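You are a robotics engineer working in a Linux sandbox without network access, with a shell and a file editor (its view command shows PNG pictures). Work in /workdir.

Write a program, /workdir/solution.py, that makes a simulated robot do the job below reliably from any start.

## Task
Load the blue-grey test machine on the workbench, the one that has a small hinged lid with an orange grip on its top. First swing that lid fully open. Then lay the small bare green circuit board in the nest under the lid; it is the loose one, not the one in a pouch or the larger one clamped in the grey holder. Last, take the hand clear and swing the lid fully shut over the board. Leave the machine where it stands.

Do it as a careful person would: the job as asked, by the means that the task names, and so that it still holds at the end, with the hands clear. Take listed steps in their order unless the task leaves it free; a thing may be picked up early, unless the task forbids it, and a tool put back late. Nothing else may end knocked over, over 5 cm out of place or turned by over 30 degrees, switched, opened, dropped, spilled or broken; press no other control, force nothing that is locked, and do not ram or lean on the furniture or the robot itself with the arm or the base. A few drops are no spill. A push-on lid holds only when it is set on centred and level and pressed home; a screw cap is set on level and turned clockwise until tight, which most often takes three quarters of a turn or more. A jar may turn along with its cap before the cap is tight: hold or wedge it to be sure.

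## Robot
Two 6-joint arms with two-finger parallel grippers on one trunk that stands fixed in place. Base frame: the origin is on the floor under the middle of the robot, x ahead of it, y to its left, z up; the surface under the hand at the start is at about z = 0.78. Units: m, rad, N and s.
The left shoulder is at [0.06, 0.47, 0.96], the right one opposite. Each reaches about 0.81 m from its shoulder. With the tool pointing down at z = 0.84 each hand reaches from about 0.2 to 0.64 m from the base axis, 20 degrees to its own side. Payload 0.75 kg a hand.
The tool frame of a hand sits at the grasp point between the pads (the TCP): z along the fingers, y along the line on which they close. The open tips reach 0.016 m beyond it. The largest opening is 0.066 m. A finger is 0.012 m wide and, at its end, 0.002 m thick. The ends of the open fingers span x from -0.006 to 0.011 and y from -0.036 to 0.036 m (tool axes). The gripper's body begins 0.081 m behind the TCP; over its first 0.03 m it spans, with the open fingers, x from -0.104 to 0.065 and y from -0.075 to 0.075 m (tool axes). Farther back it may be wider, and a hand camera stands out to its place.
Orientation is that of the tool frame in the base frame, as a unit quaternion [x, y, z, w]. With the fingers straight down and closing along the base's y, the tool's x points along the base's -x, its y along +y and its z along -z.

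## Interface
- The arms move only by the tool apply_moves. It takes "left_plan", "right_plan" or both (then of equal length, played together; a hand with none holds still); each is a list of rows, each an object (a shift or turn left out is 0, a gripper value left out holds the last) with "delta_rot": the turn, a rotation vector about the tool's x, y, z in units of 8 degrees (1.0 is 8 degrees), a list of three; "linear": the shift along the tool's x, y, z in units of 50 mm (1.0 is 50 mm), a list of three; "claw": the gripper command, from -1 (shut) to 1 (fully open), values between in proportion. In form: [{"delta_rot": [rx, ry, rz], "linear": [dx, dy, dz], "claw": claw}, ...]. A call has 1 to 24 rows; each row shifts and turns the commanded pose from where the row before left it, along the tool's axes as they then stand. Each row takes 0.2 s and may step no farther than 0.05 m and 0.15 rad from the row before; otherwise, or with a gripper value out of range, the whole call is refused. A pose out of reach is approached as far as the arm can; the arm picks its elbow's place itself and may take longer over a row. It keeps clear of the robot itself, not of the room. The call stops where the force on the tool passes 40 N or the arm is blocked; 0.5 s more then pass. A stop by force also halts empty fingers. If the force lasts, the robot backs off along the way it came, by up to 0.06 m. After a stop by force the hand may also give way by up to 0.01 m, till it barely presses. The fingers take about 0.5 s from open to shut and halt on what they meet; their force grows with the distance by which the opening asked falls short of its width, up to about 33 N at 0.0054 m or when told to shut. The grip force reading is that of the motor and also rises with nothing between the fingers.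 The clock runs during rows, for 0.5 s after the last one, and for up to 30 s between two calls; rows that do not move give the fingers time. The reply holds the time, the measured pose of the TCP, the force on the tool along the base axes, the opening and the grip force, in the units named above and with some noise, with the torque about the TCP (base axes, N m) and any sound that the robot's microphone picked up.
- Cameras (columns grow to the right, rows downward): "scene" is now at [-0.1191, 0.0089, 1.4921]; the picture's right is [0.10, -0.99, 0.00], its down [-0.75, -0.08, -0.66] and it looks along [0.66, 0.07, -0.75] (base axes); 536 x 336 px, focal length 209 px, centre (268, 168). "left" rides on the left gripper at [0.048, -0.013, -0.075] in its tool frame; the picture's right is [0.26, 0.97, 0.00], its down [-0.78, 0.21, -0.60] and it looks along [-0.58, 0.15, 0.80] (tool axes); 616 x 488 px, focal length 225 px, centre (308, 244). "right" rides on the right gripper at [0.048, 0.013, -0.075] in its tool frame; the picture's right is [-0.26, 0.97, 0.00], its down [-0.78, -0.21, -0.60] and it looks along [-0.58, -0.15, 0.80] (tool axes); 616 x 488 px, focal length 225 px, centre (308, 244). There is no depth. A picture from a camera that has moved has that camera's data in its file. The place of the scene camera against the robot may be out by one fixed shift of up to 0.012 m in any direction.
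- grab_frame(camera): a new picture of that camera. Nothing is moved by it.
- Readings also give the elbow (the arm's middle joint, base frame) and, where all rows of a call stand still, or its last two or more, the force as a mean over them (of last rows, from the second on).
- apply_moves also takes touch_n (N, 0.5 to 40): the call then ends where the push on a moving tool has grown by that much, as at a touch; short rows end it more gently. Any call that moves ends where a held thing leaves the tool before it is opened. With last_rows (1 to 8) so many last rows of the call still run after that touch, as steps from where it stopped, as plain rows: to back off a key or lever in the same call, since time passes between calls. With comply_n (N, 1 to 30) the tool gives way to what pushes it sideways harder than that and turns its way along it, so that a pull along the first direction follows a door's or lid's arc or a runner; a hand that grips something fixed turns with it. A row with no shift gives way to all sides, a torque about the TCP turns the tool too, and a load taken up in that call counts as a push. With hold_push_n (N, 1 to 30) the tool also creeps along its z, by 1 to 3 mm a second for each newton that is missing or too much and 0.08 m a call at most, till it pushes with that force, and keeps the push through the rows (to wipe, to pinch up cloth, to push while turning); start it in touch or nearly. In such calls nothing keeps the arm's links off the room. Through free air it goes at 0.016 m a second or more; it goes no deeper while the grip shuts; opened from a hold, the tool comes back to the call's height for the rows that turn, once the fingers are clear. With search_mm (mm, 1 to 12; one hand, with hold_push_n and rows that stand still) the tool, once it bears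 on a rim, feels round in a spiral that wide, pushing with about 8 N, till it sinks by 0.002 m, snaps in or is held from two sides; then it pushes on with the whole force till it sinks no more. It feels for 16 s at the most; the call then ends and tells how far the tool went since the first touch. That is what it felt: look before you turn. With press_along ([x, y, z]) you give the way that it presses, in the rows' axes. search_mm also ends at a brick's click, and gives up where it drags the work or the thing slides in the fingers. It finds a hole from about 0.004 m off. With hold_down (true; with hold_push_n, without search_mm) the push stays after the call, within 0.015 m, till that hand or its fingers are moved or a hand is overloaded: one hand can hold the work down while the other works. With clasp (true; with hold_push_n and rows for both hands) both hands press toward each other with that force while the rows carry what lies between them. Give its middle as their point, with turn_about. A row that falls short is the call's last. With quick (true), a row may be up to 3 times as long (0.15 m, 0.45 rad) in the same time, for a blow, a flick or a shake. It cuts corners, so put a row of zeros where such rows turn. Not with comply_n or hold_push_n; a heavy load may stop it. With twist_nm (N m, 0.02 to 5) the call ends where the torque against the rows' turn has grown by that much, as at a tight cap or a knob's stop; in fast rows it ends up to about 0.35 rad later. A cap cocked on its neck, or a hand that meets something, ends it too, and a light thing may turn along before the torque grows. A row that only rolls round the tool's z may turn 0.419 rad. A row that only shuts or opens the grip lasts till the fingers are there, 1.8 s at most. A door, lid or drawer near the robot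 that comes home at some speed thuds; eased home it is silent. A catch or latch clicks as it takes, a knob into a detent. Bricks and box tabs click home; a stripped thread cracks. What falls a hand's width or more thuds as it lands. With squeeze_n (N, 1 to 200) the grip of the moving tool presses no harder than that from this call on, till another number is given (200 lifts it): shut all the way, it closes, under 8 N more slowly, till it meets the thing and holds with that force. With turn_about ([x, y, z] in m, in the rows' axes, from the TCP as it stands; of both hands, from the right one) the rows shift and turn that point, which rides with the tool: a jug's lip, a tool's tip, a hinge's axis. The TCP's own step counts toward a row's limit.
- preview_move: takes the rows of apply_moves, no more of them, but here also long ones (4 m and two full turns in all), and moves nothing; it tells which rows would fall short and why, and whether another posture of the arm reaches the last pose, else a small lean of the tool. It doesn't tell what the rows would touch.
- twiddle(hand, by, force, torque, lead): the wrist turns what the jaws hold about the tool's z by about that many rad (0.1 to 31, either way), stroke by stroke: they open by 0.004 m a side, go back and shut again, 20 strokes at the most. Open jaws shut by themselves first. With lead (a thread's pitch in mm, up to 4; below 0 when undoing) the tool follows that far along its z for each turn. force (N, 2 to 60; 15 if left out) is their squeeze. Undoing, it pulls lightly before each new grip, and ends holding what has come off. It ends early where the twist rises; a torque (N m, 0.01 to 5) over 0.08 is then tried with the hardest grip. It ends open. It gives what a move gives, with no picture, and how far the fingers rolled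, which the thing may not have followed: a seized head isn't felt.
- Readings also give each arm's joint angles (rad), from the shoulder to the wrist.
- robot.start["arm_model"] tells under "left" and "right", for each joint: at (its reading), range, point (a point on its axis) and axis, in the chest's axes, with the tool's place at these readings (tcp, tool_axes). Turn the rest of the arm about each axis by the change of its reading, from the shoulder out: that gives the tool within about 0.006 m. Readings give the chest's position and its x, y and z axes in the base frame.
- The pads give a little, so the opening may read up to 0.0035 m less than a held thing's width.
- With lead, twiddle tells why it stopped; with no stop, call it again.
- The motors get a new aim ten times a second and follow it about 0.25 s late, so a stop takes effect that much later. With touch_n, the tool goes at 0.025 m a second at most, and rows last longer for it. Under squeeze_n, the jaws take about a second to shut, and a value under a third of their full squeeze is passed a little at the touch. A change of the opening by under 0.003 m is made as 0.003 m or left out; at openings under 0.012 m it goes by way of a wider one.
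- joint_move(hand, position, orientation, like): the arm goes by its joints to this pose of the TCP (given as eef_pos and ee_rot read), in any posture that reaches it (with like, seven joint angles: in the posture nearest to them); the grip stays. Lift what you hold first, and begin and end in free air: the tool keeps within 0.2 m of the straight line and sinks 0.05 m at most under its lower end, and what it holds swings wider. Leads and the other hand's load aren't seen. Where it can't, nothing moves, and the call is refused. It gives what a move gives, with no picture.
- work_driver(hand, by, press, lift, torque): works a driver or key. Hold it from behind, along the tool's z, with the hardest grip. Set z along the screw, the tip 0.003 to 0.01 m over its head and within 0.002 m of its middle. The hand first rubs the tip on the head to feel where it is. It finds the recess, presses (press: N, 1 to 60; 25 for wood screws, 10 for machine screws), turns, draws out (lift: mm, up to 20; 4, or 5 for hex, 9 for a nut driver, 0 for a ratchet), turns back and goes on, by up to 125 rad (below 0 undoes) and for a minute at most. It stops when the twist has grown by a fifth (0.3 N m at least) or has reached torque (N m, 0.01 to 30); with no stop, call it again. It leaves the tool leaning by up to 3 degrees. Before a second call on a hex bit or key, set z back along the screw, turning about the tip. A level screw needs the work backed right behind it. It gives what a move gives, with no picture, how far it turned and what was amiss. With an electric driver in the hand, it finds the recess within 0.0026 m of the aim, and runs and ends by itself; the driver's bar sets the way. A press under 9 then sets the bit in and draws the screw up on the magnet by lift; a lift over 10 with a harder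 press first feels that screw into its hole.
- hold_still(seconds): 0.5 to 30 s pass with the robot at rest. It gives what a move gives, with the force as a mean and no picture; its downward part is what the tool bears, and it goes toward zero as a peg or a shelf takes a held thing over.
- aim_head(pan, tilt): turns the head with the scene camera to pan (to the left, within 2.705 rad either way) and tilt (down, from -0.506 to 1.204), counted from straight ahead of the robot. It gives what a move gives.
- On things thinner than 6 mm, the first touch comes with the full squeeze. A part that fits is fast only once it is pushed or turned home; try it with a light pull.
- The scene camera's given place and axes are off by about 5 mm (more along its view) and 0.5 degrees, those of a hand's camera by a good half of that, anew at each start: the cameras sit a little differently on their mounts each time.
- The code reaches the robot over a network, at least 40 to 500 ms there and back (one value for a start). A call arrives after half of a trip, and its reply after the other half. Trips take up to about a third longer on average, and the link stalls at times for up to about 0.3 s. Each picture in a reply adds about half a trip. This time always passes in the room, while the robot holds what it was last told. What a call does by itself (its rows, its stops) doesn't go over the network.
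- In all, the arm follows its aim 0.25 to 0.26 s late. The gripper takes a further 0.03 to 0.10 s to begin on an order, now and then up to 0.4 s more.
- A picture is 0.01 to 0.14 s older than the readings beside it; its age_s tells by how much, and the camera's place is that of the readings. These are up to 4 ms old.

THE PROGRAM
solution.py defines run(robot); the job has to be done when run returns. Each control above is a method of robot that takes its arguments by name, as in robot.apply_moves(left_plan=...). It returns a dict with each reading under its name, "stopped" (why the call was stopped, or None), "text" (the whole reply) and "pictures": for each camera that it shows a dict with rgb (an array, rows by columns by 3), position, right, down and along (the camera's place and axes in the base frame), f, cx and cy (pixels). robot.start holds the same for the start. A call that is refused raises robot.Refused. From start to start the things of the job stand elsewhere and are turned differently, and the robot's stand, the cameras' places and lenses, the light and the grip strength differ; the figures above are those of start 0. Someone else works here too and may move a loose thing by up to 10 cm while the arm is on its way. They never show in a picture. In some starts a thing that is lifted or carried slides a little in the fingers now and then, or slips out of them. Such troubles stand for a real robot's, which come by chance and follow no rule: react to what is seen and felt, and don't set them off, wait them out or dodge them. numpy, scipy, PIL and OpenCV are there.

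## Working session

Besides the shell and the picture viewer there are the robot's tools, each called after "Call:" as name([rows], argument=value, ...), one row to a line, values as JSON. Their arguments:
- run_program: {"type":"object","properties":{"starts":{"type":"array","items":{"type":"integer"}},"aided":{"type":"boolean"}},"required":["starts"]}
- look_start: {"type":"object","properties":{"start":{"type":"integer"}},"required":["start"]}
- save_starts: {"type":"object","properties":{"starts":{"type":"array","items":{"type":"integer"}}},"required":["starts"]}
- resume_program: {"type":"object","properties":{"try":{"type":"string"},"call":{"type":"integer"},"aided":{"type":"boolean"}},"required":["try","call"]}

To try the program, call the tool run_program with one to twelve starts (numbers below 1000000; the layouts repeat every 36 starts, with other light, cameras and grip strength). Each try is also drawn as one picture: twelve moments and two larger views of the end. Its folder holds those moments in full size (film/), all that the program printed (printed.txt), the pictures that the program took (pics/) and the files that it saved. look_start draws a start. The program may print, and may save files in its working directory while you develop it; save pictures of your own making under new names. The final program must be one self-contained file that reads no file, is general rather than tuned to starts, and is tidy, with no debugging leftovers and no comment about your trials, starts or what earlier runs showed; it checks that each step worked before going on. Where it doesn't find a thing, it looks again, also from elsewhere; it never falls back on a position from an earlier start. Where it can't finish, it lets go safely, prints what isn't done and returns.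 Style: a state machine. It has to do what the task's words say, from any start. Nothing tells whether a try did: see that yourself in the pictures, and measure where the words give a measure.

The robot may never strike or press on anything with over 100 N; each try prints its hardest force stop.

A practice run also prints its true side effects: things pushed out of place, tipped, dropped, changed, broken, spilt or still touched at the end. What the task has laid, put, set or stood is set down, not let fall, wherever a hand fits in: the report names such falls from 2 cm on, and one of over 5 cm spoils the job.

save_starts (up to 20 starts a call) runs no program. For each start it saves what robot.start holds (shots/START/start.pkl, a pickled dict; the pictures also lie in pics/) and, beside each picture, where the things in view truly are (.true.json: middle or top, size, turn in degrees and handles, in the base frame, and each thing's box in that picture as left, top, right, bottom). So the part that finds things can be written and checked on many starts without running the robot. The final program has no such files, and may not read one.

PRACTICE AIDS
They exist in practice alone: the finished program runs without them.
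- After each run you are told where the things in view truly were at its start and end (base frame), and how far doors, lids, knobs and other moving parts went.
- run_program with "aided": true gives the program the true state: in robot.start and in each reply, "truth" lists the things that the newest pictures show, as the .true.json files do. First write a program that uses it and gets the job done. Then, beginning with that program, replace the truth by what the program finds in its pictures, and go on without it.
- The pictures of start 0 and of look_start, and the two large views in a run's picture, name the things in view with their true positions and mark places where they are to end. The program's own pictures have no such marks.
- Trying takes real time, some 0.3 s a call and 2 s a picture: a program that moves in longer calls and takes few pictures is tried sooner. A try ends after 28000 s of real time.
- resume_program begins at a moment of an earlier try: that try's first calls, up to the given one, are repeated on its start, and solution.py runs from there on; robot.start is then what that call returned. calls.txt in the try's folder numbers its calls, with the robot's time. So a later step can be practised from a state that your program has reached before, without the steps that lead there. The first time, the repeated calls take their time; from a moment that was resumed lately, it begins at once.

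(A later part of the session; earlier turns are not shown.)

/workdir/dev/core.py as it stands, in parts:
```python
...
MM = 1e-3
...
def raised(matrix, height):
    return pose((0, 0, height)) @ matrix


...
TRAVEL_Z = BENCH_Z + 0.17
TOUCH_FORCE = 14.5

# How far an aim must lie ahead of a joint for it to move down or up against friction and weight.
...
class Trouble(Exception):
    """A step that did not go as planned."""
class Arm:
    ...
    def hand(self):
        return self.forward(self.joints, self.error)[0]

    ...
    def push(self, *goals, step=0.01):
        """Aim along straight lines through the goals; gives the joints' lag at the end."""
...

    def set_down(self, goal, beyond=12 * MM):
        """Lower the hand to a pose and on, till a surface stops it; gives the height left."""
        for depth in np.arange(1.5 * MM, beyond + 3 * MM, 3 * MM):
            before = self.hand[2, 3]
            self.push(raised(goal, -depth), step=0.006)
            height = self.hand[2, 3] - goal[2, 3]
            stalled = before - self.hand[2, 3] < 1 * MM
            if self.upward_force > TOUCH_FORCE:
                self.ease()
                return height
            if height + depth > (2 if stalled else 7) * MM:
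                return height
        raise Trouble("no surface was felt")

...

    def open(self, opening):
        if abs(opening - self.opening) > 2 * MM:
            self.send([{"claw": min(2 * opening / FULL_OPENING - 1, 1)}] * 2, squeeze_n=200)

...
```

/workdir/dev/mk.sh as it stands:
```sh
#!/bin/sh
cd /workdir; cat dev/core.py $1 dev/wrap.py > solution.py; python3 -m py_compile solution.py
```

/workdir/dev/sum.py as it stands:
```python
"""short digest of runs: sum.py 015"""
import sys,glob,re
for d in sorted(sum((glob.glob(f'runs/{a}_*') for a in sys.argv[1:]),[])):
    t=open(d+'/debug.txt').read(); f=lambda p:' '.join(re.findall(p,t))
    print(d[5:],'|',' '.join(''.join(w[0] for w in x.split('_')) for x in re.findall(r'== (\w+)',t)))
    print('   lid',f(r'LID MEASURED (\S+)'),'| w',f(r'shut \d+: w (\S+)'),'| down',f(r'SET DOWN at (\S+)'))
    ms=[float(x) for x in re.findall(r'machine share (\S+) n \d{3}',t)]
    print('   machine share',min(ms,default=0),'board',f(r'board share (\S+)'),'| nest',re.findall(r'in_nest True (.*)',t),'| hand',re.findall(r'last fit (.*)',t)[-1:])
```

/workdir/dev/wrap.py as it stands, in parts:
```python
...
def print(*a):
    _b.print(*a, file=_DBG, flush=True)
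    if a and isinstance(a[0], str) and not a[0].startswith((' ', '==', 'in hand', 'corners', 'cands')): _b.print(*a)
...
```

Call:
run_program(starts=[54,63,65,51,67,53,48,41])

```text
start 54: the program ran to its end; ended at 214 s after 116 calls; force stops 2, the hardest at 40 N; side effects: none; picture: runs/020_start54/film.png
truly, at the start (base frame, m): tester lid middle [0.449, 0.002, 0.84], turned to -0.0 degrees (shut 0.0, open 95.0); radio module middle [0.337, -0.249, 0.785], turned -110.0 degrees; tester nest top [0.458, 0.002, 0.817], turned -90.0 degrees; tester pressure plate middle [0.458, 0.002, 0.826], slid to -0.0 (shut 0.0, open 0.012); flash button middle [0.428, -0.108, 0.816], slid to -0.0 (shut 0.0, open 0.002); test button middle [0.428, -0.068, 0.816], slid to -0.0 (shut 0.0, open 0.002); voltage dial middle [0.48, -0.072, 0.823], turned to 0.0 degrees (shut 0.0, open 270.0); module tester middle [0.48, -0.05, 0.818], turned -90.0 degrees; clock module middle [0.43, -0.35, 0.785], turned -70.0 degrees; relay module middle [0.6, 0.05, 0.789], turned -102.0 degrees; relay module middle [0.61, 0.11, 0.789], turned -85.0 degrees
truly, at the end (base frame, m): tester lid middle [0.447, 0.002, 0.84], turned to 0.0 degrees (shut 0.0, open 95.0); radio module middle [0.459, 0.001, 0.822], turned -90.0 degrees; tester nest top [0.457, 0.003, 0.817], turned -90.0 degrees; clock module middle [0.43, -0.35, 0.785], turned -70.0 degrees; flash button middle [0.427, -0.108, 0.816], slid to -0.0 (shut 0.0, open 0.002); tester power switch middle [0.478, -0.121, 0.828], turned to -0.0 degrees (shut 0.0, open 50.0); test button middle [0.427, -0.068, 0.816], slid to -0.0 (shut 0.0, open 0.002); voltage dial middle [0.479, -0.071, 0.823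], turned to 0.0 degrees (shut 0.0, open 270.0); unsealed pouch middle [0.615, -0.32, 0.786], turned -87.0 degrees; index card middle [0.59, -0.43, 0.78], turned -87.0 degrees; tester pressure plate middle [0.457, 0.003, 0.829], slid to 0.0029 (shut 0.0, open 0.012); module tester middle [0.479, -0.049, 0.818], turned -90.0 degrees; unsealed pouch middle [0.615, -0.23, 0.786], turned -92.0 degrees; motor multipack middle [0.622, 0.394, 0.793], turned -90.0 degrees; wifi board multipack middle [0.651, 0.269, 0.791], turned -90.0 degrees; solvent tray middle [0.57, -0.564, 0.79], turned -90.0 degrees
truly, parts that move: tester lid turns from 0 (shut) to 95 (open) degrees: -0 at the start, -0 to 95 on the way, 0 at the end; tester pressure plate slides from 0 (shut) to 12 (open) mm: -0 at the start, -0 to 2.9 on the way, 2.9 at the end; flash button slides from 0 (shut) to 2 (open) mm: -0 at the start, -0 to -0 on the way, -0 at the end; test button slides from 0 (shut) to 2 (open) mm: -0 at the start, -0 to -0 on the way, -0 at the end; voltage dial turns from 0 (shut) to 270 (open) degrees: 0 at the start, 0 to 0 on the way, 0 at the end; tester power switch turns from 0 (shut) to 50 (open) degrees: -0 at the start, -0 to -0 on the way, -0 at the end
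OPEN_LID: the left arm was stopped: stopped in row 3 (left hand): the force on the tool passed its limit at 40 N (the readings are from after the stop); the commanded pose is now the measured one
SHUT_LID: the left arm was stopped: stopped in row 4 (left hand): the force on the tool passed its limit at 40 N (the readings are from after the stop); the commanded pose is now the measured one
Done.

start 63: the program ran to its end; ended at 170 s after 106 calls; force stops 0; side effects: none; picture: runs/020_start63/film.png
truly, at the start (base frame, m): tester lid middle [0.399, 0.002, 0.84], turned to -0.0 degrees (shut 0.0, open 95.0); radio module middle [0.313, -0.256, 0.785], turned 134.0 degrees; tester nest top [0.408, 0.002, 0.817], turned -90.0 degrees; tester power switch middle [0.428, -0.122, 0.828], turned to -0.0 degrees (shut 0.0, open 50.0); flash button middle [0.378, -0.108, 0.816], slid to -0.0 (shut 0.0, open 0.002); tester pressure plate middle [0.408, 0.002, 0.826], slid to -0.0 (shut 0.0, open 0.012); voltage dial middle [0.43, -0.072, 0.823], turned to 0.0 degrees (shut 0.0, open 270.0); test button middle [0.378, -0.068, 0.816], slid to -0.0 (shut 0.0, open 0.002); module tester middle [0.43, -0.05, 0.818], turned -90.0 degrees; clock module middle [0.38, -0.35, 0.785], turned -70.0 degrees; unsealed pouch middle [0.565, -0.23, 0.786], turned -92.0 degrees; breadboard middle [0.575, -0.153, 0.784], turned -83.0 degrees; relay module middle [0.55, 0.05, 0.789], turned -102.0 degrees; relay module middle [0.56, 0.11, 0.789], turned -85.0 degrees; unsealed pouch middle [0.565, -0.32, 0.786], turned -87.0 degrees; module tester cord middle [0.632, -0.086, 0.809]
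truly, at the end (base frame, m): tester lid middle [0.399, 0.003, 0.84], turned to 0.0 degrees (shut 0.0, open 95.0); radio module middle [0.41, 0.001, 0.822], turned 90.0 degrees; tester nest top [0.408, 0.003, 0.817], turned -90.0 degrees; clock module middle [0.38, -0.35, 0.785], turned -70.0 degrees; flash button middle [0.378, -0.107, 0.816], slid to -0.0 (shut 0.0, open 0.002); tester power switch middle [0.428, -0.122, 0.828], turned to -0.0 degrees (shut 0.0, open 50.0); test button middle [0.378, -0.067, 0.816], slid to -0.0 (shut 0.0, open 0.002); voltage dial middle [0.43, -0.072, 0.823], turned to 0.0 degrees (shut 0.0, open 270.0); unsealed pouch middle [0.565, -0.32, 0.786], turned -87.0 degrees; index card middle [0.54, -0.43, 0.78], turned -87.0 degrees; unsealed pouch middle [0.565, -0.23, 0.786], turned -92.0 degrees; motor multipack middle [0.572, 0.394, 0.793], turned -90.0 degrees; tester pressure plate middle [0.408, 0.003, 0.829], slid to 0.0029 (shut 0.0, open 0.012); module tester middle [0.43, -0.05, 0.818], turned -90.0 degrees; wifi board multipack middle [0.601, 0.269, 0.791], turned -90.0 degrees; solvent tray middle [0.52, -0.564, 0.79], turned -90.0 degrees
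truly, parts that move: tester lid turns from 0 (shut) to 95 (open) degrees: -0 at the start, -0 to 95 on the way, 0 at the end; tester power switch turns from 0 (shut) to 50 (open) degrees: -0 at the start, -0 to -0 on the way, -0 at the end; flash button slides from 0 (shut) to 2 (open) mm: -0 at the start, -0 to -0 on the way, -0 at the end; tester pressure plate slides from 0 (shut) to 12 (open) mm: -0 at the start, -0 to 2.9 on the way, 2.9 at the end; voltage dial turns from 0 (shut) to 270 (open) degrees: 0 at the start, 0 to 0 on the way, 0 at the end; test button slides from 0 (shut) to 2 (open) mm: -0 at the start, -0 to -0 on the way, -0 at the end
PICK_BOARD: the board is not where it was
Done.

start 65: the program ran to its end; ended at 152 s after 97 calls; force stops 0; side effects: none; picture: runs/020_start65/film.png
truly, at the start (base frame, m): tester lid middle [0.399, 0.002, 0.84], turned to -0.0 degrees (shut 0.0, open 95.0); radio module middle [0.319, -0.257, 0.785], turned 84.0 degrees; tester nest top [0.408, 0.002, 0.817], turned -90.0 degrees; flash button middle [0.378, -0.108, 0.816], slid to -0.0 (shut 0.0, open 0.002); test button middle [0.378, -0.068, 0.816], slid to -0.0 (shut 0.0, open 0.002); voltage dial middle [0.43, -0.072, 0.823], turned to 0.0 degrees (shut 0.0, open 270.0); tester pressure plate middle [0.408, 0.002, 0.826], slid to -0.0 (shut 0.0, open 0.012); module tester middle [0.43, -0.05, 0.818], turned -90.0 degrees; clock module middle [0.38, -0.35, 0.785], turned -70.0 degrees; unsealed pouch middle [0.565, -0.23, 0.786], turned -92.0 degrees; breadboard middle [0.575, -0.153, 0.784], turned -83.0 degrees; unsealed pouch middle [0.565, -0.32, 0.786], turned -87.0 degrees; relay module middle [0.55, 0.05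, 0.789], turned -102.0 degrees; relay module middle [0.56, 0.11, 0.789], turned -85.0 degrees; module tester cord middle [0.632, -0.086, 0.809]; index card middle [0.54, -0.43, 0.78], turned -87.0 degrees
truly, at the end (base frame, m): tester lid middle [0.399, 0.002, 0.84], turned to -0.0 degrees (shut 0.0, open 95.0); radio module middle [0.412, -0.001, 0.822], turned 91.0 degrees; tester nest top [0.408, 0.002, 0.817], turned -90.0 degrees; clock module middle [0.38, -0.35, 0.785], turned -70.0 degrees; flash button middle [0.378, -0.108, 0.816], slid to -0.0 (shut 0.0, open 0.002); tester power switch middle [0.428, -0.122, 0.828], turned to -0.0 degrees (shut 0.0, open 50.0); test button middle [0.378, -0.068, 0.816], slid to -0.0 (shut 0.0, open 0.002); voltage dial middle [0.43, -0.072, 0.823], turned to 0.0 degrees (shut 0.0, open 270.0); unsealed pouch middle [0.565, -0.32, 0.786], turned -87.0 degrees; index card middle [0.54, -0.43, 0.78], turned -87.0 degrees; unsealed pouch middle [0.565, -0.23, 0.786], turned -92.0 degrees; motor multipack middle [0.572, 0.394, 0.793], turned -90.0 degrees; module tester middle [0.43, -0.05, 0.818], turned -90.0 degrees; tester pressure plate middle [0.408, 0.002, 0.829], slid to 0.0029 (shut 0.0, open 0.012); wifi board multipack middle [0.601, 0.269, 0.791], turned -90.0 degrees; solvent tray middle [0.52, -0.564, 0.79], turned -90.0 degrees
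truly, parts that move: tester lid turns from 0 (shut) to 95 (open) degrees: -0 at the start, -0 to 95 on the way, -0 at the end; flash button slides from 0 (shut) to 2 (open) mm: -0 at the start, -0 to -0 on the way, -0 at the end; test button slides from 0 (shut) to 2 (open) mm: -0 at the start, -0 to -0 on the way, -0 at the end; voltage dial turns from 0 (shut) to 270 (open) degrees: 0 at the start, 0 to 0 on the way, 0 at the end; tester pressure plate slides from 0 (shut) to 12 (open) mm: -0 at the start, -0 to 2.9 on the way, 2.9 at the end; tester power switch turns from 0 (shut) to 50 (open) degrees: -0 at the start, -0 to -0 on the way, -0 at the end
Done.

start 51: the program ran to its end; ended at 180 s after 103 calls; force stops 0; side effects: none; picture: runs/020_start51/film.png
truly, at the start (base frame, m): tester lid middle [0.449, 0.052, 0.84], turned to -0.0 degrees (shut 0.0, open 95.0); radio module middle [0.503, -0.172, 0.785], turned -155.0 degrees; tester nest top [0.458, 0.052, 0.817], turned -90.0 degrees; flash button middle [0.428, -0.058, 0.816], slid to -0.0 (shut 0.0, open 0.002); tester power switch middle [0.478, -0.072, 0.828], turned to -0.0 degrees (shut 0.0, open 50.0); voltage dial middle [0.48, -0.022, 0.823], turned to 0.0 degrees (shut 0.0, open 270.0); tester pressure plate middle [0.458, 0.052, 0.826], slid to -0.0 (shut 0.0, open 0.012); module tester middle [0.48, 0.0, 0.818], turned -90.0 degrees; clock module middle [0.43, -0.3, 0.785], turned -70.0 degrees; unsealed pouch middle [0.615, -0.18, 0.786], turned -92.0 degrees; breadboard middle [0.625, -0.103, 0.784], turned -83.0 degrees; unsealed pouch middle [0.615, -0.27, 0.786], turned -87.0 degrees; module tester cord middle [0.682, -0.036, 0.809]; index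 card middle [0.59, -0.38, 0.78], turned -87.0 degrees; relay module middle [0.6, 0.1, 0.789], turned -102.0 degrees
truly, at the end (base frame, m): tester lid middle [0.448, 0.053, 0.84], turned to -0.0 degrees (shut 0.0, open 95.0); radio module middle [0.461, 0.051, 0.822], turned 90.0 degrees; tester nest top [0.457, 0.053, 0.817], turned -90.0 degrees; clock module middle [0.43, -0.3, 0.785], turned -70.0 degrees; flash button middle [0.426, -0.057, 0.816], slid to -0.0 (shut 0.0, open 0.002); tester pressure plate middle [0.457, 0.053, 0.829], slid to 0.0029 (shut 0.0, open 0.012); tester power switch middle [0.476, -0.071, 0.828], turned to -0.0 degrees (shut 0.0, open 50.0); index card middle [0.59, -0.38, 0.78], turned -87.0 degrees; test button middle [0.426, -0.017, 0.816], slid to -0.0 (shut 0.0, open 0.002); unsealed pouch middle [0.615, -0.27, 0.786], turned -87.0 degrees; solvent tray middle [0.57, -0.514, 0.79], turned -90.0 degrees; voltage dial middle [0.478, -0.021, 0.823], turned to 0.0 degrees (shut 0.0, open 270.0); motor multipack middle [0.622, 0.444, 0.793], turned -90.0 degrees; unsealed pouch middle [0.615, -0.18, 0.786], turned -92.0 degrees; wifi board multipack middle [0.651, 0.319, 0.791], turned -90.0 degrees; relay module middle [0.61, 0.16, 0.789], turned -85.0 degrees
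truly, parts that move: tester lid turns from 0 (shut) to 95 (open) degrees: -0 at the start, -0 to 95 on the way, -0 at the end; flash button slides from 0 (shut) to 2 (open) mm: -0 at the start, -0 to -0 on the way, -0 at the end; tester power switch turns from 0 (shut) to 50 (open) degrees: -0 at the start, -0 to -0 on the way, -0 at the end; voltage dial turns from 0 (shut) to 270 (open) degrees: 0 at the start, 0 to 0 on the way, 0 at the end; tester pressure plate slides from 0 (shut) to 12 (open) mm: -0 at the start, -0 to 2.9 on the way, 2.9 at the end; test button slides from 0 (shut) to 2 (open) mm: -0 at the start, -0 to -0 on the way, -0 at the end; small carton flap turns from 0 (shut) to 88 (open) degrees: 0 at the start, 0 to 0 on the way, 0 at the end
PICK_BOARD: the fingers missed the board
Done.

start 67: the program ran to its end; ended at 194 s after 91 calls; force stops 0; side effects: none; picture: runs/020_start67/film.png
truly, at the start (base frame, m): tester lid middle [0.399, 0.002, 0.84], turned to -0.0 degrees (shut 0.0, open 95.0); radio module middle [0.474, -0.33, 0.785], turned -173.0 degrees; tester nest top [0.408, 0.002, 0.817], turned -90.0 degrees; tester pressure plate middle [0.408, 0.002, 0.826], slid to -0.0 (shut 0.0, open 0.012); tester power switch middle [0.428, -0.122, 0.828], turned to -0.0 degrees (shut 0.0, open 50.0); flash button middle [0.378, -0.108, 0.816], slid to -0.0 (shut 0.0, open 0.002); test button middle [0.378, -0.068, 0.816], slid to -0.0 (shut 0.0, open 0.002); voltage dial middle [0.43, -0.072, 0.823], turned to 0.0 degrees (shut 0.0, open 270.0); module tester middle [0.43, -0.05, 0.818], turned -90.0 degrees; clock module middle [0.38, -0.35, 0.785], turned -70.0 degrees; relay module middle [0.55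, 0.05, 0.789], turned -102.0 degrees; relay module middle [0.56, 0.11, 0.789], turned -85.0 degrees; unsealed pouch middle [0.565, -0.23, 0.786], turned -92.0 degrees; unsealed pouch middle [0.565, -0.32, 0.786], turned -87.0 degrees; breadboard middle [0.575, -0.153, 0.784], turned -83.0 degrees; wifi board multipack middle [0.601, 0.269, 0.791], turned -90.0 degrees
truly, at the end (base frame, m): tester lid middle [0.399, 0.002, 0.84], turned to -0.0 degrees (shut 0.0, open 95.0); radio module middle [0.412, 0.001, 0.822], turned 90.0 degrees; tester nest top [0.408, 0.002, 0.817], turned -90.0 degrees; clock module middle [0.38, -0.35, 0.785], turned -70.0 degrees; flash button middle [0.378, -0.108, 0.816], slid to -0.0 (shut 0.0, open 0.002); tester power switch middle [0.428, -0.122, 0.828], turned to -0.0 degrees (shut 0.0, open 50.0); test button middle [0.378, -0.068, 0.816], slid to -0.0 (shut 0.0, open 0.002); voltage dial middle [0.43, -0.072, 0.823], turned to 0.0 degrees (shut 0.0, open 270.0); unsealed pouch middle [0.565, -0.32, 0.786], turned -87.0 degrees; index card middle [0.54, -0.43, 0.78], turned -87.0 degrees; unsealed pouch middle [0.565, -0.23, 0.786], turned -92.0 degrees; motor multipack middle [0.572, 0.394, 0.793], turned -90.0 degrees; module tester middle [0.43, -0.05, 0.818], turned -90.0 degrees; tester pressure plate middle [0.408, 0.002, 0.829], slid to 0.0029 (shut 0.0, open 0.012); wifi board multipack middle [0.601, 0.269, 0.791], turned -90.0 degrees; solvent tray middle [0.52, -0.564, 0.79], turned -90.0 degrees
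truly, parts that move: tester lid turns from 0 (shut) to 95 (open) degrees: -0 at the start, -0 to 95 on the way, -0 at the end; tester pressure plate slides from 0 (shut) to 12 (open) mm: -0 at the start, -0 to 2.9 on the way, 2.9 at the end; tester power switch turns from 0 (shut) to 50 (open) degrees: -0 at the start, -0 to -0 on the way, -0 at the end; flash button slides from 0 (shut) to 2 (open) mm: -0 at the start, -0 to -0 on the way, -0 at the end; test button slides from 0 (shut) to 2 (open) mm: -0 at the start, -0 to -0 on the way, -0 at the end; voltage dial turns from 0 (shut) to 270 (open) degrees: 0 at the start, 0 to 0 on the way, 0 at the end; small carton flap turns from 0 (shut) to 88 (open) degrees: 0 at the start, 0 to 0 on the way, 0 at the end
Done.

start 53: the program ran to its end; ended at 156 s after 97 calls; force stops 0; side effects: none; picture: runs/020_start53/film.png
truly, at the start (base frame, m): tester lid middle [0.449, 0.052, 0.84], turned to -0.0 degrees (shut 0.0, open 95.0); radio module middle [0.37, -0.129, 0.785], turned 118.0 degrees; tester pressure plate middle [0.458, 0.052, 0.826], slid to -0.0 (shut 0.0, open 0.012); flash button middle [0.428, -0.058, 0.816], slid to -0.0 (shut 0.0, open 0.002); test button middle [0.428, -0.018, 0.816], slid to -0.0 (shut 0.0, open 0.002); voltage dial middle [0.48, -0.022, 0.823], turned to 0.0 degrees (shut 0.0, open 270.0); module tester middle [0.48, 0.0, 0.818], turned -90.0 degrees; clock module middle [0.43, -0.3, 0.785], turned -70.0 degrees; relay module middle [0.6, 0.1, 0.789], turned -102.0 degrees; relay module middle [0.61, 0.16, 0.789], turned -85.0 degrees
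truly, at the end (base frame, m): tester lid middle [0.448, 0.052, 0.84], turned to -0.0 degrees (shut 0.0, open 95.0); tester nest top [0.458, 0.052, 0.817], turned -90.0 degrees; clock module middle [0.43, -0.3, 0.785], turned -70.0 degrees; flash button middle [0.428, -0.058, 0.816], slid to -0.0 (shut 0.0, open 0.002); tester power switch middle [0.478, -0.072, 0.828], turned to -0.0 degrees (shut 0.0, open 50.0); tester pressure plate middle [0.458, 0.052, 0.829], slid to 0.0029 (shut 0.0, open 0.012); test button middle [0.428, -0.018, 0.816], slid to -0.0 (shut 0.0, open 0.002); index card middle [0.59, -0.38, 0.78], turned -87.0 degrees; unsealed pouch middle [0.615, -0.27, 0.786], turned -87.0 degrees; voltage dial middle [0.48, -0.022, 0.823], turned to 0.0 degrees (shut 0.0, open 270.0); solvent tray middle [0.57, -0.514, 0.79], turned -90.0 degrees; unsealed pouch middle [0.615, -0.18, 0.786], turned -92.0 degrees; motor multipack middle [0.622, 0.444, 0.793], turned -90.0 degrees; wifi board multipack middle [0.651, 0.319, 0.791], turned -90.0 degrees; module tester middle [0.48, 0.0, 0.818], turned -90.0 degrees; relay module middle [0.61, 0.16, 0.789], turned -85.0 degrees
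truly, parts that move: tester lid turns from 0 (shut) to 95 (open) degrees: -0 at the start, -0 to 95 on the way, -0 at the end; tester pressure plate slides from 0 (shut) to 12 (open) mm: -0 at the start, -0 to 2.9 on the way, 2.9 at the end; flash button slides from 0 (shut) to 2 (open) mm: -0 at the start, -0 to -0 on the way, -0 at the end; test button slides from 0 (shut) to 2 (open) mm: -0 at the start, -0 to -0 on the way, -0 at the end; voltage dial turns from 0 (shut) to 270 (open) degrees: 0 at the start, 0 to 0 on the way, 0 at the end; tester power switch turns from 0 (shut) to 50 (open) degrees: -0 at the start, -0 to -0 on the way, -0 at the end
Done.

start 48: the program ran to its end; ended at 224 s after 122 calls; force stops 0; side effects: none; picture: runs/020_start48/film.png
truly, at the start (base frame, m): tester lid middle [0.399, 0.102, 0.84], turned to -0.0 degrees (shut 0.0, open 95.0); radio module middle [0.396, -0.107, 0.785], turned -31.0 degrees; tester nest top [0.408, 0.102, 0.817], turned -90.0 degrees; tester power switch middle [0.428, -0.022, 0.828], turned to -0.0 degrees (shut 0.0, open 50.0); flash button middle [0.378, -0.008, 0.816], slid to -0.0 (shut 0.0, open 0.002); test button middle [0.378, 0.032, 0.816], slid to -0.0 (shut 0.0, open 0.002); voltage dial middle [0.43, 0.028, 0.823], turned to 0.0 degrees (shut 0.0, open 270.0); module tester middle [0.43, 0.05, 0.818], turned -90.0 degrees; tester pressure plate middle [0.408, 0.102, 0.826], slid to -0.0 (shut 0.0, open 0.012); clock module middle [0.38, -0.25, 0.785], turned -70.0 degrees; unsealed pouch middle [0.565, -0.13, 0.786], turned -92.0 degrees; breadboard middle [0.575, -0.053, 0.784], turned -83.0 degrees; relay module middle [0.56, 0.21, 0.789], turned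 -85.0 degrees; unsealed pouch middle [0.565, -0.22, 0.786], turned -87.0 degrees; wifi board multipack middle [0.601, 0.369, 0.791], turned -90.0 degrees; module tester cord middle [0.632, 0.014, 0.809]
truly, at the end (base frame, m): tester lid middle [0.398, 0.103, 0.84], turned to 0.0 degrees (shut 0.0, open 95.0); tester nest top [0.407, 0.103, 0.817], turned -90.0 degrees; clock module middle [0.38, -0.25, 0.785], turned -70.0 degrees; tester pressure plate middle [0.407, 0.103, 0.829], slid to 0.0029 (shut 0.0, open 0.012); index card middle [0.54, -0.33, 0.78], turned -87.0 degrees; solvent tray middle [0.52, -0.464, 0.79], turned -90.0 degrees; test button middle [0.377, 0.033, 0.816], slid to -0.0 (shut 0.0, open 0.002); unsealed pouch middle [0.565, -0.22, 0.786], turned -87.0 degrees; module tester middle [0.429, 0.051, 0.818], turned -90.0 degrees; voltage dial middle [0.429, 0.029, 0.823], turned to 0.0 degrees (shut 0.0, open 270.0); relay module middle [0.56, 0.21, 0.789], turned -85.0 degrees; tester power switch middle [0.427, -0.021, 0.828], turned to -0.0 degrees (shut 0.0, open 50.0); flash button middle [0.377, -0.007, 0.816], slid to -0.0 (shut 0.0, open 0.002); wifi board multipack middle [0.601, 0.369, 0.791], turned -90.0 degrees; unsealed pouch middle [0.565, -0.13, 0.786], turned -92.0 degrees; clamped circuit board middle [0.6, -0.45, 0.796], turned -90.0 degrees
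truly, parts that move: tester lid turns from 0 (shut) to 95 (open) degrees: -0 at the start, -0 to 95 on the way, 0 at the end; tester power switch turns from 0 (shut) to 50 (open) degrees: -0 at the start, -0 to -0 on the way, -0 at the end; flash button slides from 0 (shut) to 2 (open) mm: -0 at the start, -0 to -0 on the way, -0 at the end; test button slides from 0 (shut) to 2 (open) mm: -0 at the start, -0 to -0 on the way, -0 at the end; voltage dial turns from 0 (shut) to 270 (open) degrees: 0 at the start, 0 to 0 on the way, 0 at the end; tester pressure plate slides from 0 (shut) to 12 (open) mm: -0 at the start, -0 to 2.9 on the way, 2.9 at the end; small carton flap turns from 0 (shut) to 88 (open) degrees: 0 at the start, 0 to 0 on the way, 0 at the end; sealer arm turns from -28 (shut) to 0 (open) degrees: -28 at the start, -28 to -28 on the way, -28 at the end
PICK_BOARD: the board has moved
PICK_BOARD: the right arm was stopped: stopped in row 2 (right hand): the held thing left the tool; the commanded pose is now the measured one
Done.

start 41: the program ran to its end; ended at 223 s after 106 calls; force stops 0; side effects: none; picture: runs/020_start41/film.png
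truly, at the start (base frame, m): tester lid middle [0.399, 0.102, 0.84], turned to -0.0 degrees (shut 0.0, open 95.0); radio module middle [0.287, -0.174, 0.785], turned -77.0 degrees; tester nest top [0.408, 0.102, 0.817], turned -90.0 degrees; tester power switch middle [0.428, -0.022, 0.828], turned to -0.0 degrees (shut 0.0, open 50.0); flash button middle [0.378, -0.008, 0.816], slid to -0.0 (shut 0.0, open 0.002); test button middle [0.378, 0.032, 0.816], slid to -0.0 (shut 0.0, open 0.002); voltage dial middle [0.43, 0.028, 0.823], turned to 0.0 degrees (shut 0.0, open 270.0); module tester middle [0.43, 0.05, 0.818], turned -90.0 degrees; tester pressure plate middle [0.408, 0.102, 0.826], slid to -0.0 (shut 0.0, open 0.012); clock module middle [0.38, -0.25, 0.785], turned -70.0 degrees; unsealed pouch middle [0.565, -0.13, 0.786], turned -92.0 degrees; breadboard middle [0.575, -0.053, 0.784], turned -83.0 degrees; unsealed pouch middle [0.565, -0.22, 0.786], turned -87.0 degrees; module tester cord middle [0.632, 0.014, 0.809]; relay module middle [0.55, 0.15, 0.789], turned -102.0 degrees; relay module middle [0.56, 0.21, 0.789], turned -85.0 degrees
truly, at the end (base frame, m): tester lid middle [0.399, 0.102, 0.84], turned to 0.0 degrees (shut 0.0, open 95.0); tester nest top [0.408, 0.102, 0.817], turned -90.0 degrees; clock module middle [0.38, -0.25, 0.785], turned -70.0 degrees; tester pressure plate middle [0.408, 0.102, 0.829], slid to 0.0029 (shut 0.0, open 0.012); index card middle [0.54, -0.33, 0.78], turned -87.0 degrees; solvent tray middle [0.52, -0.464, 0.79], turned -90.0 degrees; test button middle [0.378, 0.032, 0.816], slid to -0.0 (shut 0.0, open 0.002); module tester middle [0.43, 0.05, 0.818], turned -90.0 degrees; voltage dial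 middle [0.43, 0.028, 0.823], turned to 0.0 degrees (shut 0.0, open 270.0); relay module middle [0.56, 0.21, 0.789], turned -85.0 degrees; unsealed pouch middle [0.565, -0.22, 0.786], turned -87.0 degrees; flash button middle [0.378, -0.008, 0.816], slid to -0.0 (shut 0.0, open 0.002); wifi board multipack middle [0.601, 0.369, 0.791], turned -90.0 degrees; tester power switch middle [0.428, -0.022, 0.828], turned to -0.0 degrees (shut 0.0, open 50.0); clamped circuit board middle [0.6, -0.45, 0.796], turned -90.0 degrees; motor multipack middle [0.572, 0.494, 0.793], turned -90.0 degrees
truly, parts that move: tester lid turns from 0 (shut) to 95 (open) degrees: -0 at the start, -0 to 95 on the way, 0 at the end; tester power switch turns from 0 (shut) to 50 (open) degrees: -0 at the start, -0 to -0 on the way, -0 at the end; flash button slides from 0 (shut) to 2 (open) mm: -0 at the start, -0 to -0 on the way, -0 at the end; test button slides from 0 (shut) to 2 (open) mm: -0 at the start, -0 to -0 on the way, -0 at the end; voltage dial turns from 0 (shut) to 270 (open) degrees: 0 at the start, 0 to 0 on the way, 0 at the end; tester pressure plate slides from 0 (shut) to 12 (open) mm: -0 at the start, -0 to 2.9 on the way, 2.9 at the end; sprung holder jaw slides from 0 (shut) to 10 (open) mm: -0.2 at the start, -0.2 to -0.2 on the way, -0.2 at the end; small carton flap turns from 0 (shut) to 88 (open) degrees: 0 at the start, 0 to 0 on the way, 0 at the end
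PICK_BOARD: the board has moved
Done.
```

```bash
cd /workdir; cp dev/core.py dev/core_v7.py; python3 dev/sum.py 020 | cut -c1-200; grep -B14 -A7 -m1 "missed the board" runs/020_start51/debug.txt | cut -c1-220; grep -v "^      text: \['stops" runs/020_start54/debug.txt | grep -B5 -A1 "passed its limit" | cut -c1-140
```

```text
020_start41 | FM OL FB PB PB PB FB PB LB CN SL
   lid 0.8 0.6 94.8 94.8 94.6 94.7 0.0 | w 29.5 29.8 21.3 21.3 29.8 | down -0.8 -0.3 -2.0 -0.6
   machine share 0.75 board 0.45 0.57 0.46 0.98 0.98 0.96 0.96 0.95 0.90 0.98 0.98 1.00 | nest ['[ 1.8 -2.5  0.   0.   0.   0. ]'] | hand ['[-0.1 -0.2  0.4  0.2  0.9  0.3] 0.63']
020_start48 | FM OL FB PB FB PB FB PB PB PB LB CN SL
   lid -0.5 -0.2 94.7 94.7 95.0 95.0 0.3 | w 29.4 29.8 21.2 21.2 21.2 29.8 | down -1.3 -1.5 -0.8 -0.5 -0.0
   machine share 0.58 board 0.49 0.28 0.49 0.98 0.99 0.98 1.00 0.99 0.98 0.99 0.99 0.98 0.95 0.93 0.99 | nest ['[ 1.2 -1.1  0.   0.   0.   0.5]'] | hand ['[-0.6 -0.1  0.2  0.2 -1.5 -0.2] 0.84']
020_start51 | FM OL FB PB FB PB PB PB LB CN SL
   lid 0.1 0.3 96.1 96.1 95.8 95.8 0.2 | w 29.5 29.8 12.0 21.5 21.1 29.6 | down -0.2 -0.1 -1.2 0.7 0.8
   machine share 0.7 board 0.93 0.98 0.95 0.88 0.93 0.91 0.99 0.93 0.99 | nest ['[ 2.3 -2.   0.   0.   0.   0.4]'] | hand ['[-2.5 -0.3 -0.   0.6  3.9 -0.4] 0.75']
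020_start53 | FM OL FB PB PB PB LB CN SL
   lid 0.5 0.4 95.1 95.1 95.0 95.1 0.2 | w 29.4 29.8 21.1 21.1 29.4 | down 0.2 0.4 -0.6 -0.2
   machine share 0.74 board 0.97 0.96 0.98 0.99 0.93 0.99 | nest ['[ 2.  -1.4  0.   0.   0.   0.3]'] | hand ['[-2.  -0.3  0.1  0.5  3.1 -0.2] 0.74']
020_start54 | FM OL OL FB PB PB PB LB CN SL SL
   lid 0.7 0.8 91.8 95.9 95.9 95.8 95.9 84.5 0.3 | w 29.5 29.8 29.6 21.3 21.3 29.6 29.8 | down -0.2 -2.1 -0.3 0.2
   machine share 0.76 board 0.95 0.98 0.98 0.95 0.89 0.97 | nest ['[ 1.8 -0.6  0.   0.   0.   0.2]'] | hand ['[-0.4 -0.2  0.7  0.3 -0.7 -0.5] 0.95']
020_start63 | FM OL FB PB FB PB PB PB LB CN SL
   lid 0.0 -0.0 95.5 95.5 95.5 95.5 -0.1 | w 29.3 29.9 21.2 21.2 29.9 | down 0.1 -0.4 -0.7 -0.1
   machine share 0.68 board 1.00 0.99 0.98 0.99 0.95 0.99 0.95 1.00 | nest ['[ 0.6 -0.6  0.   0.   0.   0.4]'] | hand ['[-0.3 -0.2  0.6  0.5 -0.8 -0.4] 0.83']
020_start65 | FM OL FB PB PB PB LB CN SL
   lid 0.6 0.6 95.6 95.6 95.8 95.8 0.4 | w 29.4 29.7 21.3 21.3 30.0 | down -1.8 -1.8 0.5 0.3
   machine share 0.77 board 0.96 0.90 0.97 0.96 0.94 0.94 | nest ['[ 2.6 -2.8  0.   0.   0.   1.1]'] | hand ['[-2.6 -0.3  0.3  0.4  2.9  0.4] 0.72']
020_start67 | FM OL FB PB PB PB LB CN SL
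   lid -0.5 -0.2 95.7 95.7 95.3 95.4 -0.1 | w 29.5 29.8 21.4 21.4 29.8 | down -0.8 -2.8 -0.3 0.4
   machine share 0.53 board 0.97 0.98 0.95 0.96 0.95 1.00 | nest ['[ 2.3 -0.5  0.   0.   0.   0.8]'] | hand ['[-2.2 -0.2 -0.2  0.2  2.8  0.3] 0.7']
   in_nest False [  44.7 -225.1  -37.     0.     0.   -64.7]
== PICK_BOARD call 28 t 51.4
   [29 t60.2] right -> [ 507.5 -168.5  860. ] miss [ 0.5  2.6 -0.8  0.4  0.2 -0.1] w 66.0 F [4.3, 2.5, 6.8]
   mount right 3 [ 1.1 -0.5 -2.   0.1 -0.  -0. ] first [ 1.2 -0.6 -1.9  0.1 -0.   0. ]
   [30] sight right machine share 0.90 n 324 lid 94.9 innov [-1.2  1.5 -1.3 -0.5  0.   0.2] dhand [ 0.7 -2.2 -0.1  0.5 -0.  -0.2] err [ 4.6 -0.7  2.   1.9  3.   0.9] at [484.    4.6 780. ] yaw 0.2 0.6s
   [30] sight right board share 0.98 n 110 lid 0.0 innov [ 0.6 -0.4  0.2 -0.  -0.1  1.3] dhand [-0.  -0.  -0.2  0.   0.  -0. ] err [ 4.6 -0.7  1.8  2.   3.   0.9] at [ 508.3 -169.6  780. ] yaw -64.7 0.1s
   [32 t64.2] right -> [ 508.3 -169.6  798. ] miss [-0.3  1.9  1.1  0.5 -0.   0.1] w 38.0 F [4.7, 2.4, 5.6]
   [33] sight right machine share 0.77 n 165 lid 96.1 innov [ 0.9  1.4  0.3  0.2 -0.1  0.1] dhand [-0.8 -1.2  0.  -0.1  0.1 -0. ] err [ 4.2 -2.4  1.8  1.7  3.   0.4] at [484.1   4.7 780. ] yaw 0.3 0.4s
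   [33] sight right board share 0.95 n 110 lid 0.0 innov [ 0.7 -0.6  0.2  0.  -0.1  1. ] dhand [-0.   0.1 -0.2  0.   0.  -0. ] err [ 4.2 -2.3  1.6  1.7  3.   0.4] at [ 507.5 -170.9  780. ] yaw -65.0 0.1s
   [34 t66.4] right -> [ 507.5 -170.9  792. ] miss [-0.7  0.7 -0.5  0.2 -0.1  0.1] w 38.0 F [4.3, 3.4, 5.6]
   [35 t67.6] right -> [ 507.5 -170.9  778.5] miss [-0.5  0.4  1.5  0.   0.1  0.1] w 38.4 F [-2.4, -1.3, 10.4]
   [36 t68.4] right -> [ 507.5 -170.9  775.5] miss [-0.2  0.4  4.3 -0.1  0.   0.1] w 38.7 F [2.1, 1.8, 14.6]
   SET DOWN at -0.2
   [38] right shut 14: w 12.0 force 11.6
PICK_BOARD: the fingers missed the board
   [40 t74.2] right -> [ 507.8 -169.   823.2] miss [-0.3 -1.  -7.4 -0.8  0.8 -0.1] w 29.9 F [-1.8, -1.6, -8.0]
== FIND_BOARD call 40 t 74.2
   [41 t78.2] right -> [ 507.5 -170.9  950. ] miss [-0.3 -0.  -5.6 -0.4  0.5  0.2] w 29.9 F [-1.4, -0.8, -8.4]
   mount right 4 [ 1.2 -0.6 -1.9  0.1 -0.1  0. ] first [ 1.2 -0.6 -1.9  0.1 -0.   0. ]
   [43] sight right machine share 0.86 n 152 lid 96.1 innov [ 0.3 -1.9 -0.5 -0.3  0.2 -0.2] dhand [-0.4  1.2 -0.2  0.3 -0.2  0.2] err [3.6 0.6 1.4 2.3 3.4 1.9] at [484.    4.5 780. ] yaw 0.2 0.3s
   [43] sight right board share 0.88 n 110 lid 0.0 innov [-0.  -0.1 -0.9  0.2  0.2 -5.8] dhand [-0.1  0.7  0.9 -0.3 -0.  -0. ] err [3.6 1.3 2.3 2.  3.4 1.9] at [ 509.3 -169.1  780. ] yaw -47.8 0.1s
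   in_nest False [  46.6 -225.7  -37.     0.     0.   -48. ]
   [13] left shut 30: w 29.5 force 33.1
   [14 t27.5] left -> [433.5   6.5 885.1] miss [-4.  -0.6 -6.2  0.2  0.9 -0. ] w 29.6 F [-18.6, 28.4, -4.6]
   [15] left shut 12: w 29.8 force 14.7
   [16 t33.1] left -> [509.5   6.9 917.8] miss [-1.9 -1.6 -0.8 -0.4  0.3 -0. ] w 29.8 F [-21.2, 27.9, -1.9]
   SWING FIT share 0.86 n 201 guess 87.0 lid 87.8 [-1.1 -2.2  1.4 -0.3  0.6 -0.2]
OPEN_LID: the left arm was stopped: stopped in row 3 (left hand): the force on the tool passed its limit at 40 N (the readings are from afte
   [20 t38.5] left -> [493.1   4.3 947.8] miss [ 0.9 -1.  -1.2  0.1 -0.1 -0.1] w 39.7 F [20.7, -30.2, 1.3]
--
   [93 t166.2] left -> [503.5   6.9 938.8] miss [-1.2 -0.4  1.8 -0.4  0.2  0.2] w 65.9 F [4.3, -7.0, 7.5]
   [94] sight left machine share 0.85 n 185 lid 95.1 innov [-0.6 -1.5  1.3 -0.3  0.1 -0.4] dhand [ 0.1  0.8 -1.   0.3 -0.1  0.3] err [-4.1  
   [95 t168.1] left -> [514.6   7.  924.6] miss [-0.9  1.  -2.5  0.3  0.4  0. ] w 65.9 F [-19.1, 26.2, -3.7]
   [96 t169.4] left -> [522.    7.  915.2] miss [-0.8 -0.  -2.4  0.1  0.3  0.1] w 65.9 F [-19.1, 24.7, -2.1]
   [97] left shut 12: w 29.6 force 9.7
SHUT_LID: the left arm was stopped: stopped in row 4 (left hand): the force on the tool passed its limit at 40 N (the readings are from afte
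   [100 t177.8] left -> [482.6   6.5 946.8] miss [ 5.5  0.6  1.3  0.1 -0.6 -0.1] w 39.7 F [18.5, -27.8, 1.4]
```

```bash
cd /workdir; python3 - <<'E'
import re
s=open('dev/core.py').read()
a=s.index("    def set_down(self"); b=s.index("    def open(self")
s=s[:a]+'''    def set_down(self, goal, beyond=14 * MM):
        """Lower the hand to a pose and on, till a surface stops it; gives the height left."""
        for depth in np.arange(TOUCH_STEP, beyond, TOUCH_STEP):
            before = self.hand[2, 3]
            self.push(raised(goal, -depth), step=0.006)
            height = self.hand[2, 3] - goal[2, 3]
            stalled = before - self.hand[2, 3] < TOUCH_STEP / 3
            if height + depth > (3 if stalled else 7) * MM or self.upward_force > TOUCH_FORCE:
                return height
        raise Trouble("no surface was felt")

'''+s[b:]
s=s.replace("TOUCH_FORCE = 14.5\n","TOUCH_STEP = 1.5 * MM\nTOUCH_FORCE = 14.5\n")
open('dev/core.py','w').write(s)
import ast
t=ast.parse(s)
names=[n.id for n in ast.walk(t) if isinstance(n,ast.Name) and isinstance(n.ctx,ast.Load)]+[n.attr for n in ast.walk(t) if isinstance(n,ast.Attribute) and isinstance(n.ctx,ast.Load)]
defs=set()
for n in ast.walk(t):
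    if isinstance(n,(ast.FunctionDef,ast.ClassDef)): defs.add(n.name)
    if isinstance(n,ast.Name) and isinstance(n.ctx,ast.Store): defs.add(n.id)
    if isinstance(n,ast.Attribute) and isinstance(n.ctx,ast.Store): defs.add(n.attr)
    if isinstance(n,ast.alias): defs.add(n.asname or n.name)
print('unused',sorted(defs-set(names)))
print('longest',sorted(((len(l),i+1) for i,l in enumerate(s.split('\n'))),reverse=True)[:8])
E
sh dev/mk.sh
```

```text
unused ['_', '__init__', 'check_nest', 'find_board', 'lay_board', 'open_lid', 'pass_board', 'pick_board', 'shut_lid', 'turn_board']
longest [(109, 996), (107, 1125), (107, 675), (106, 1160), (106, 980), (105, 523), (105, 431), (105, 227)]
```

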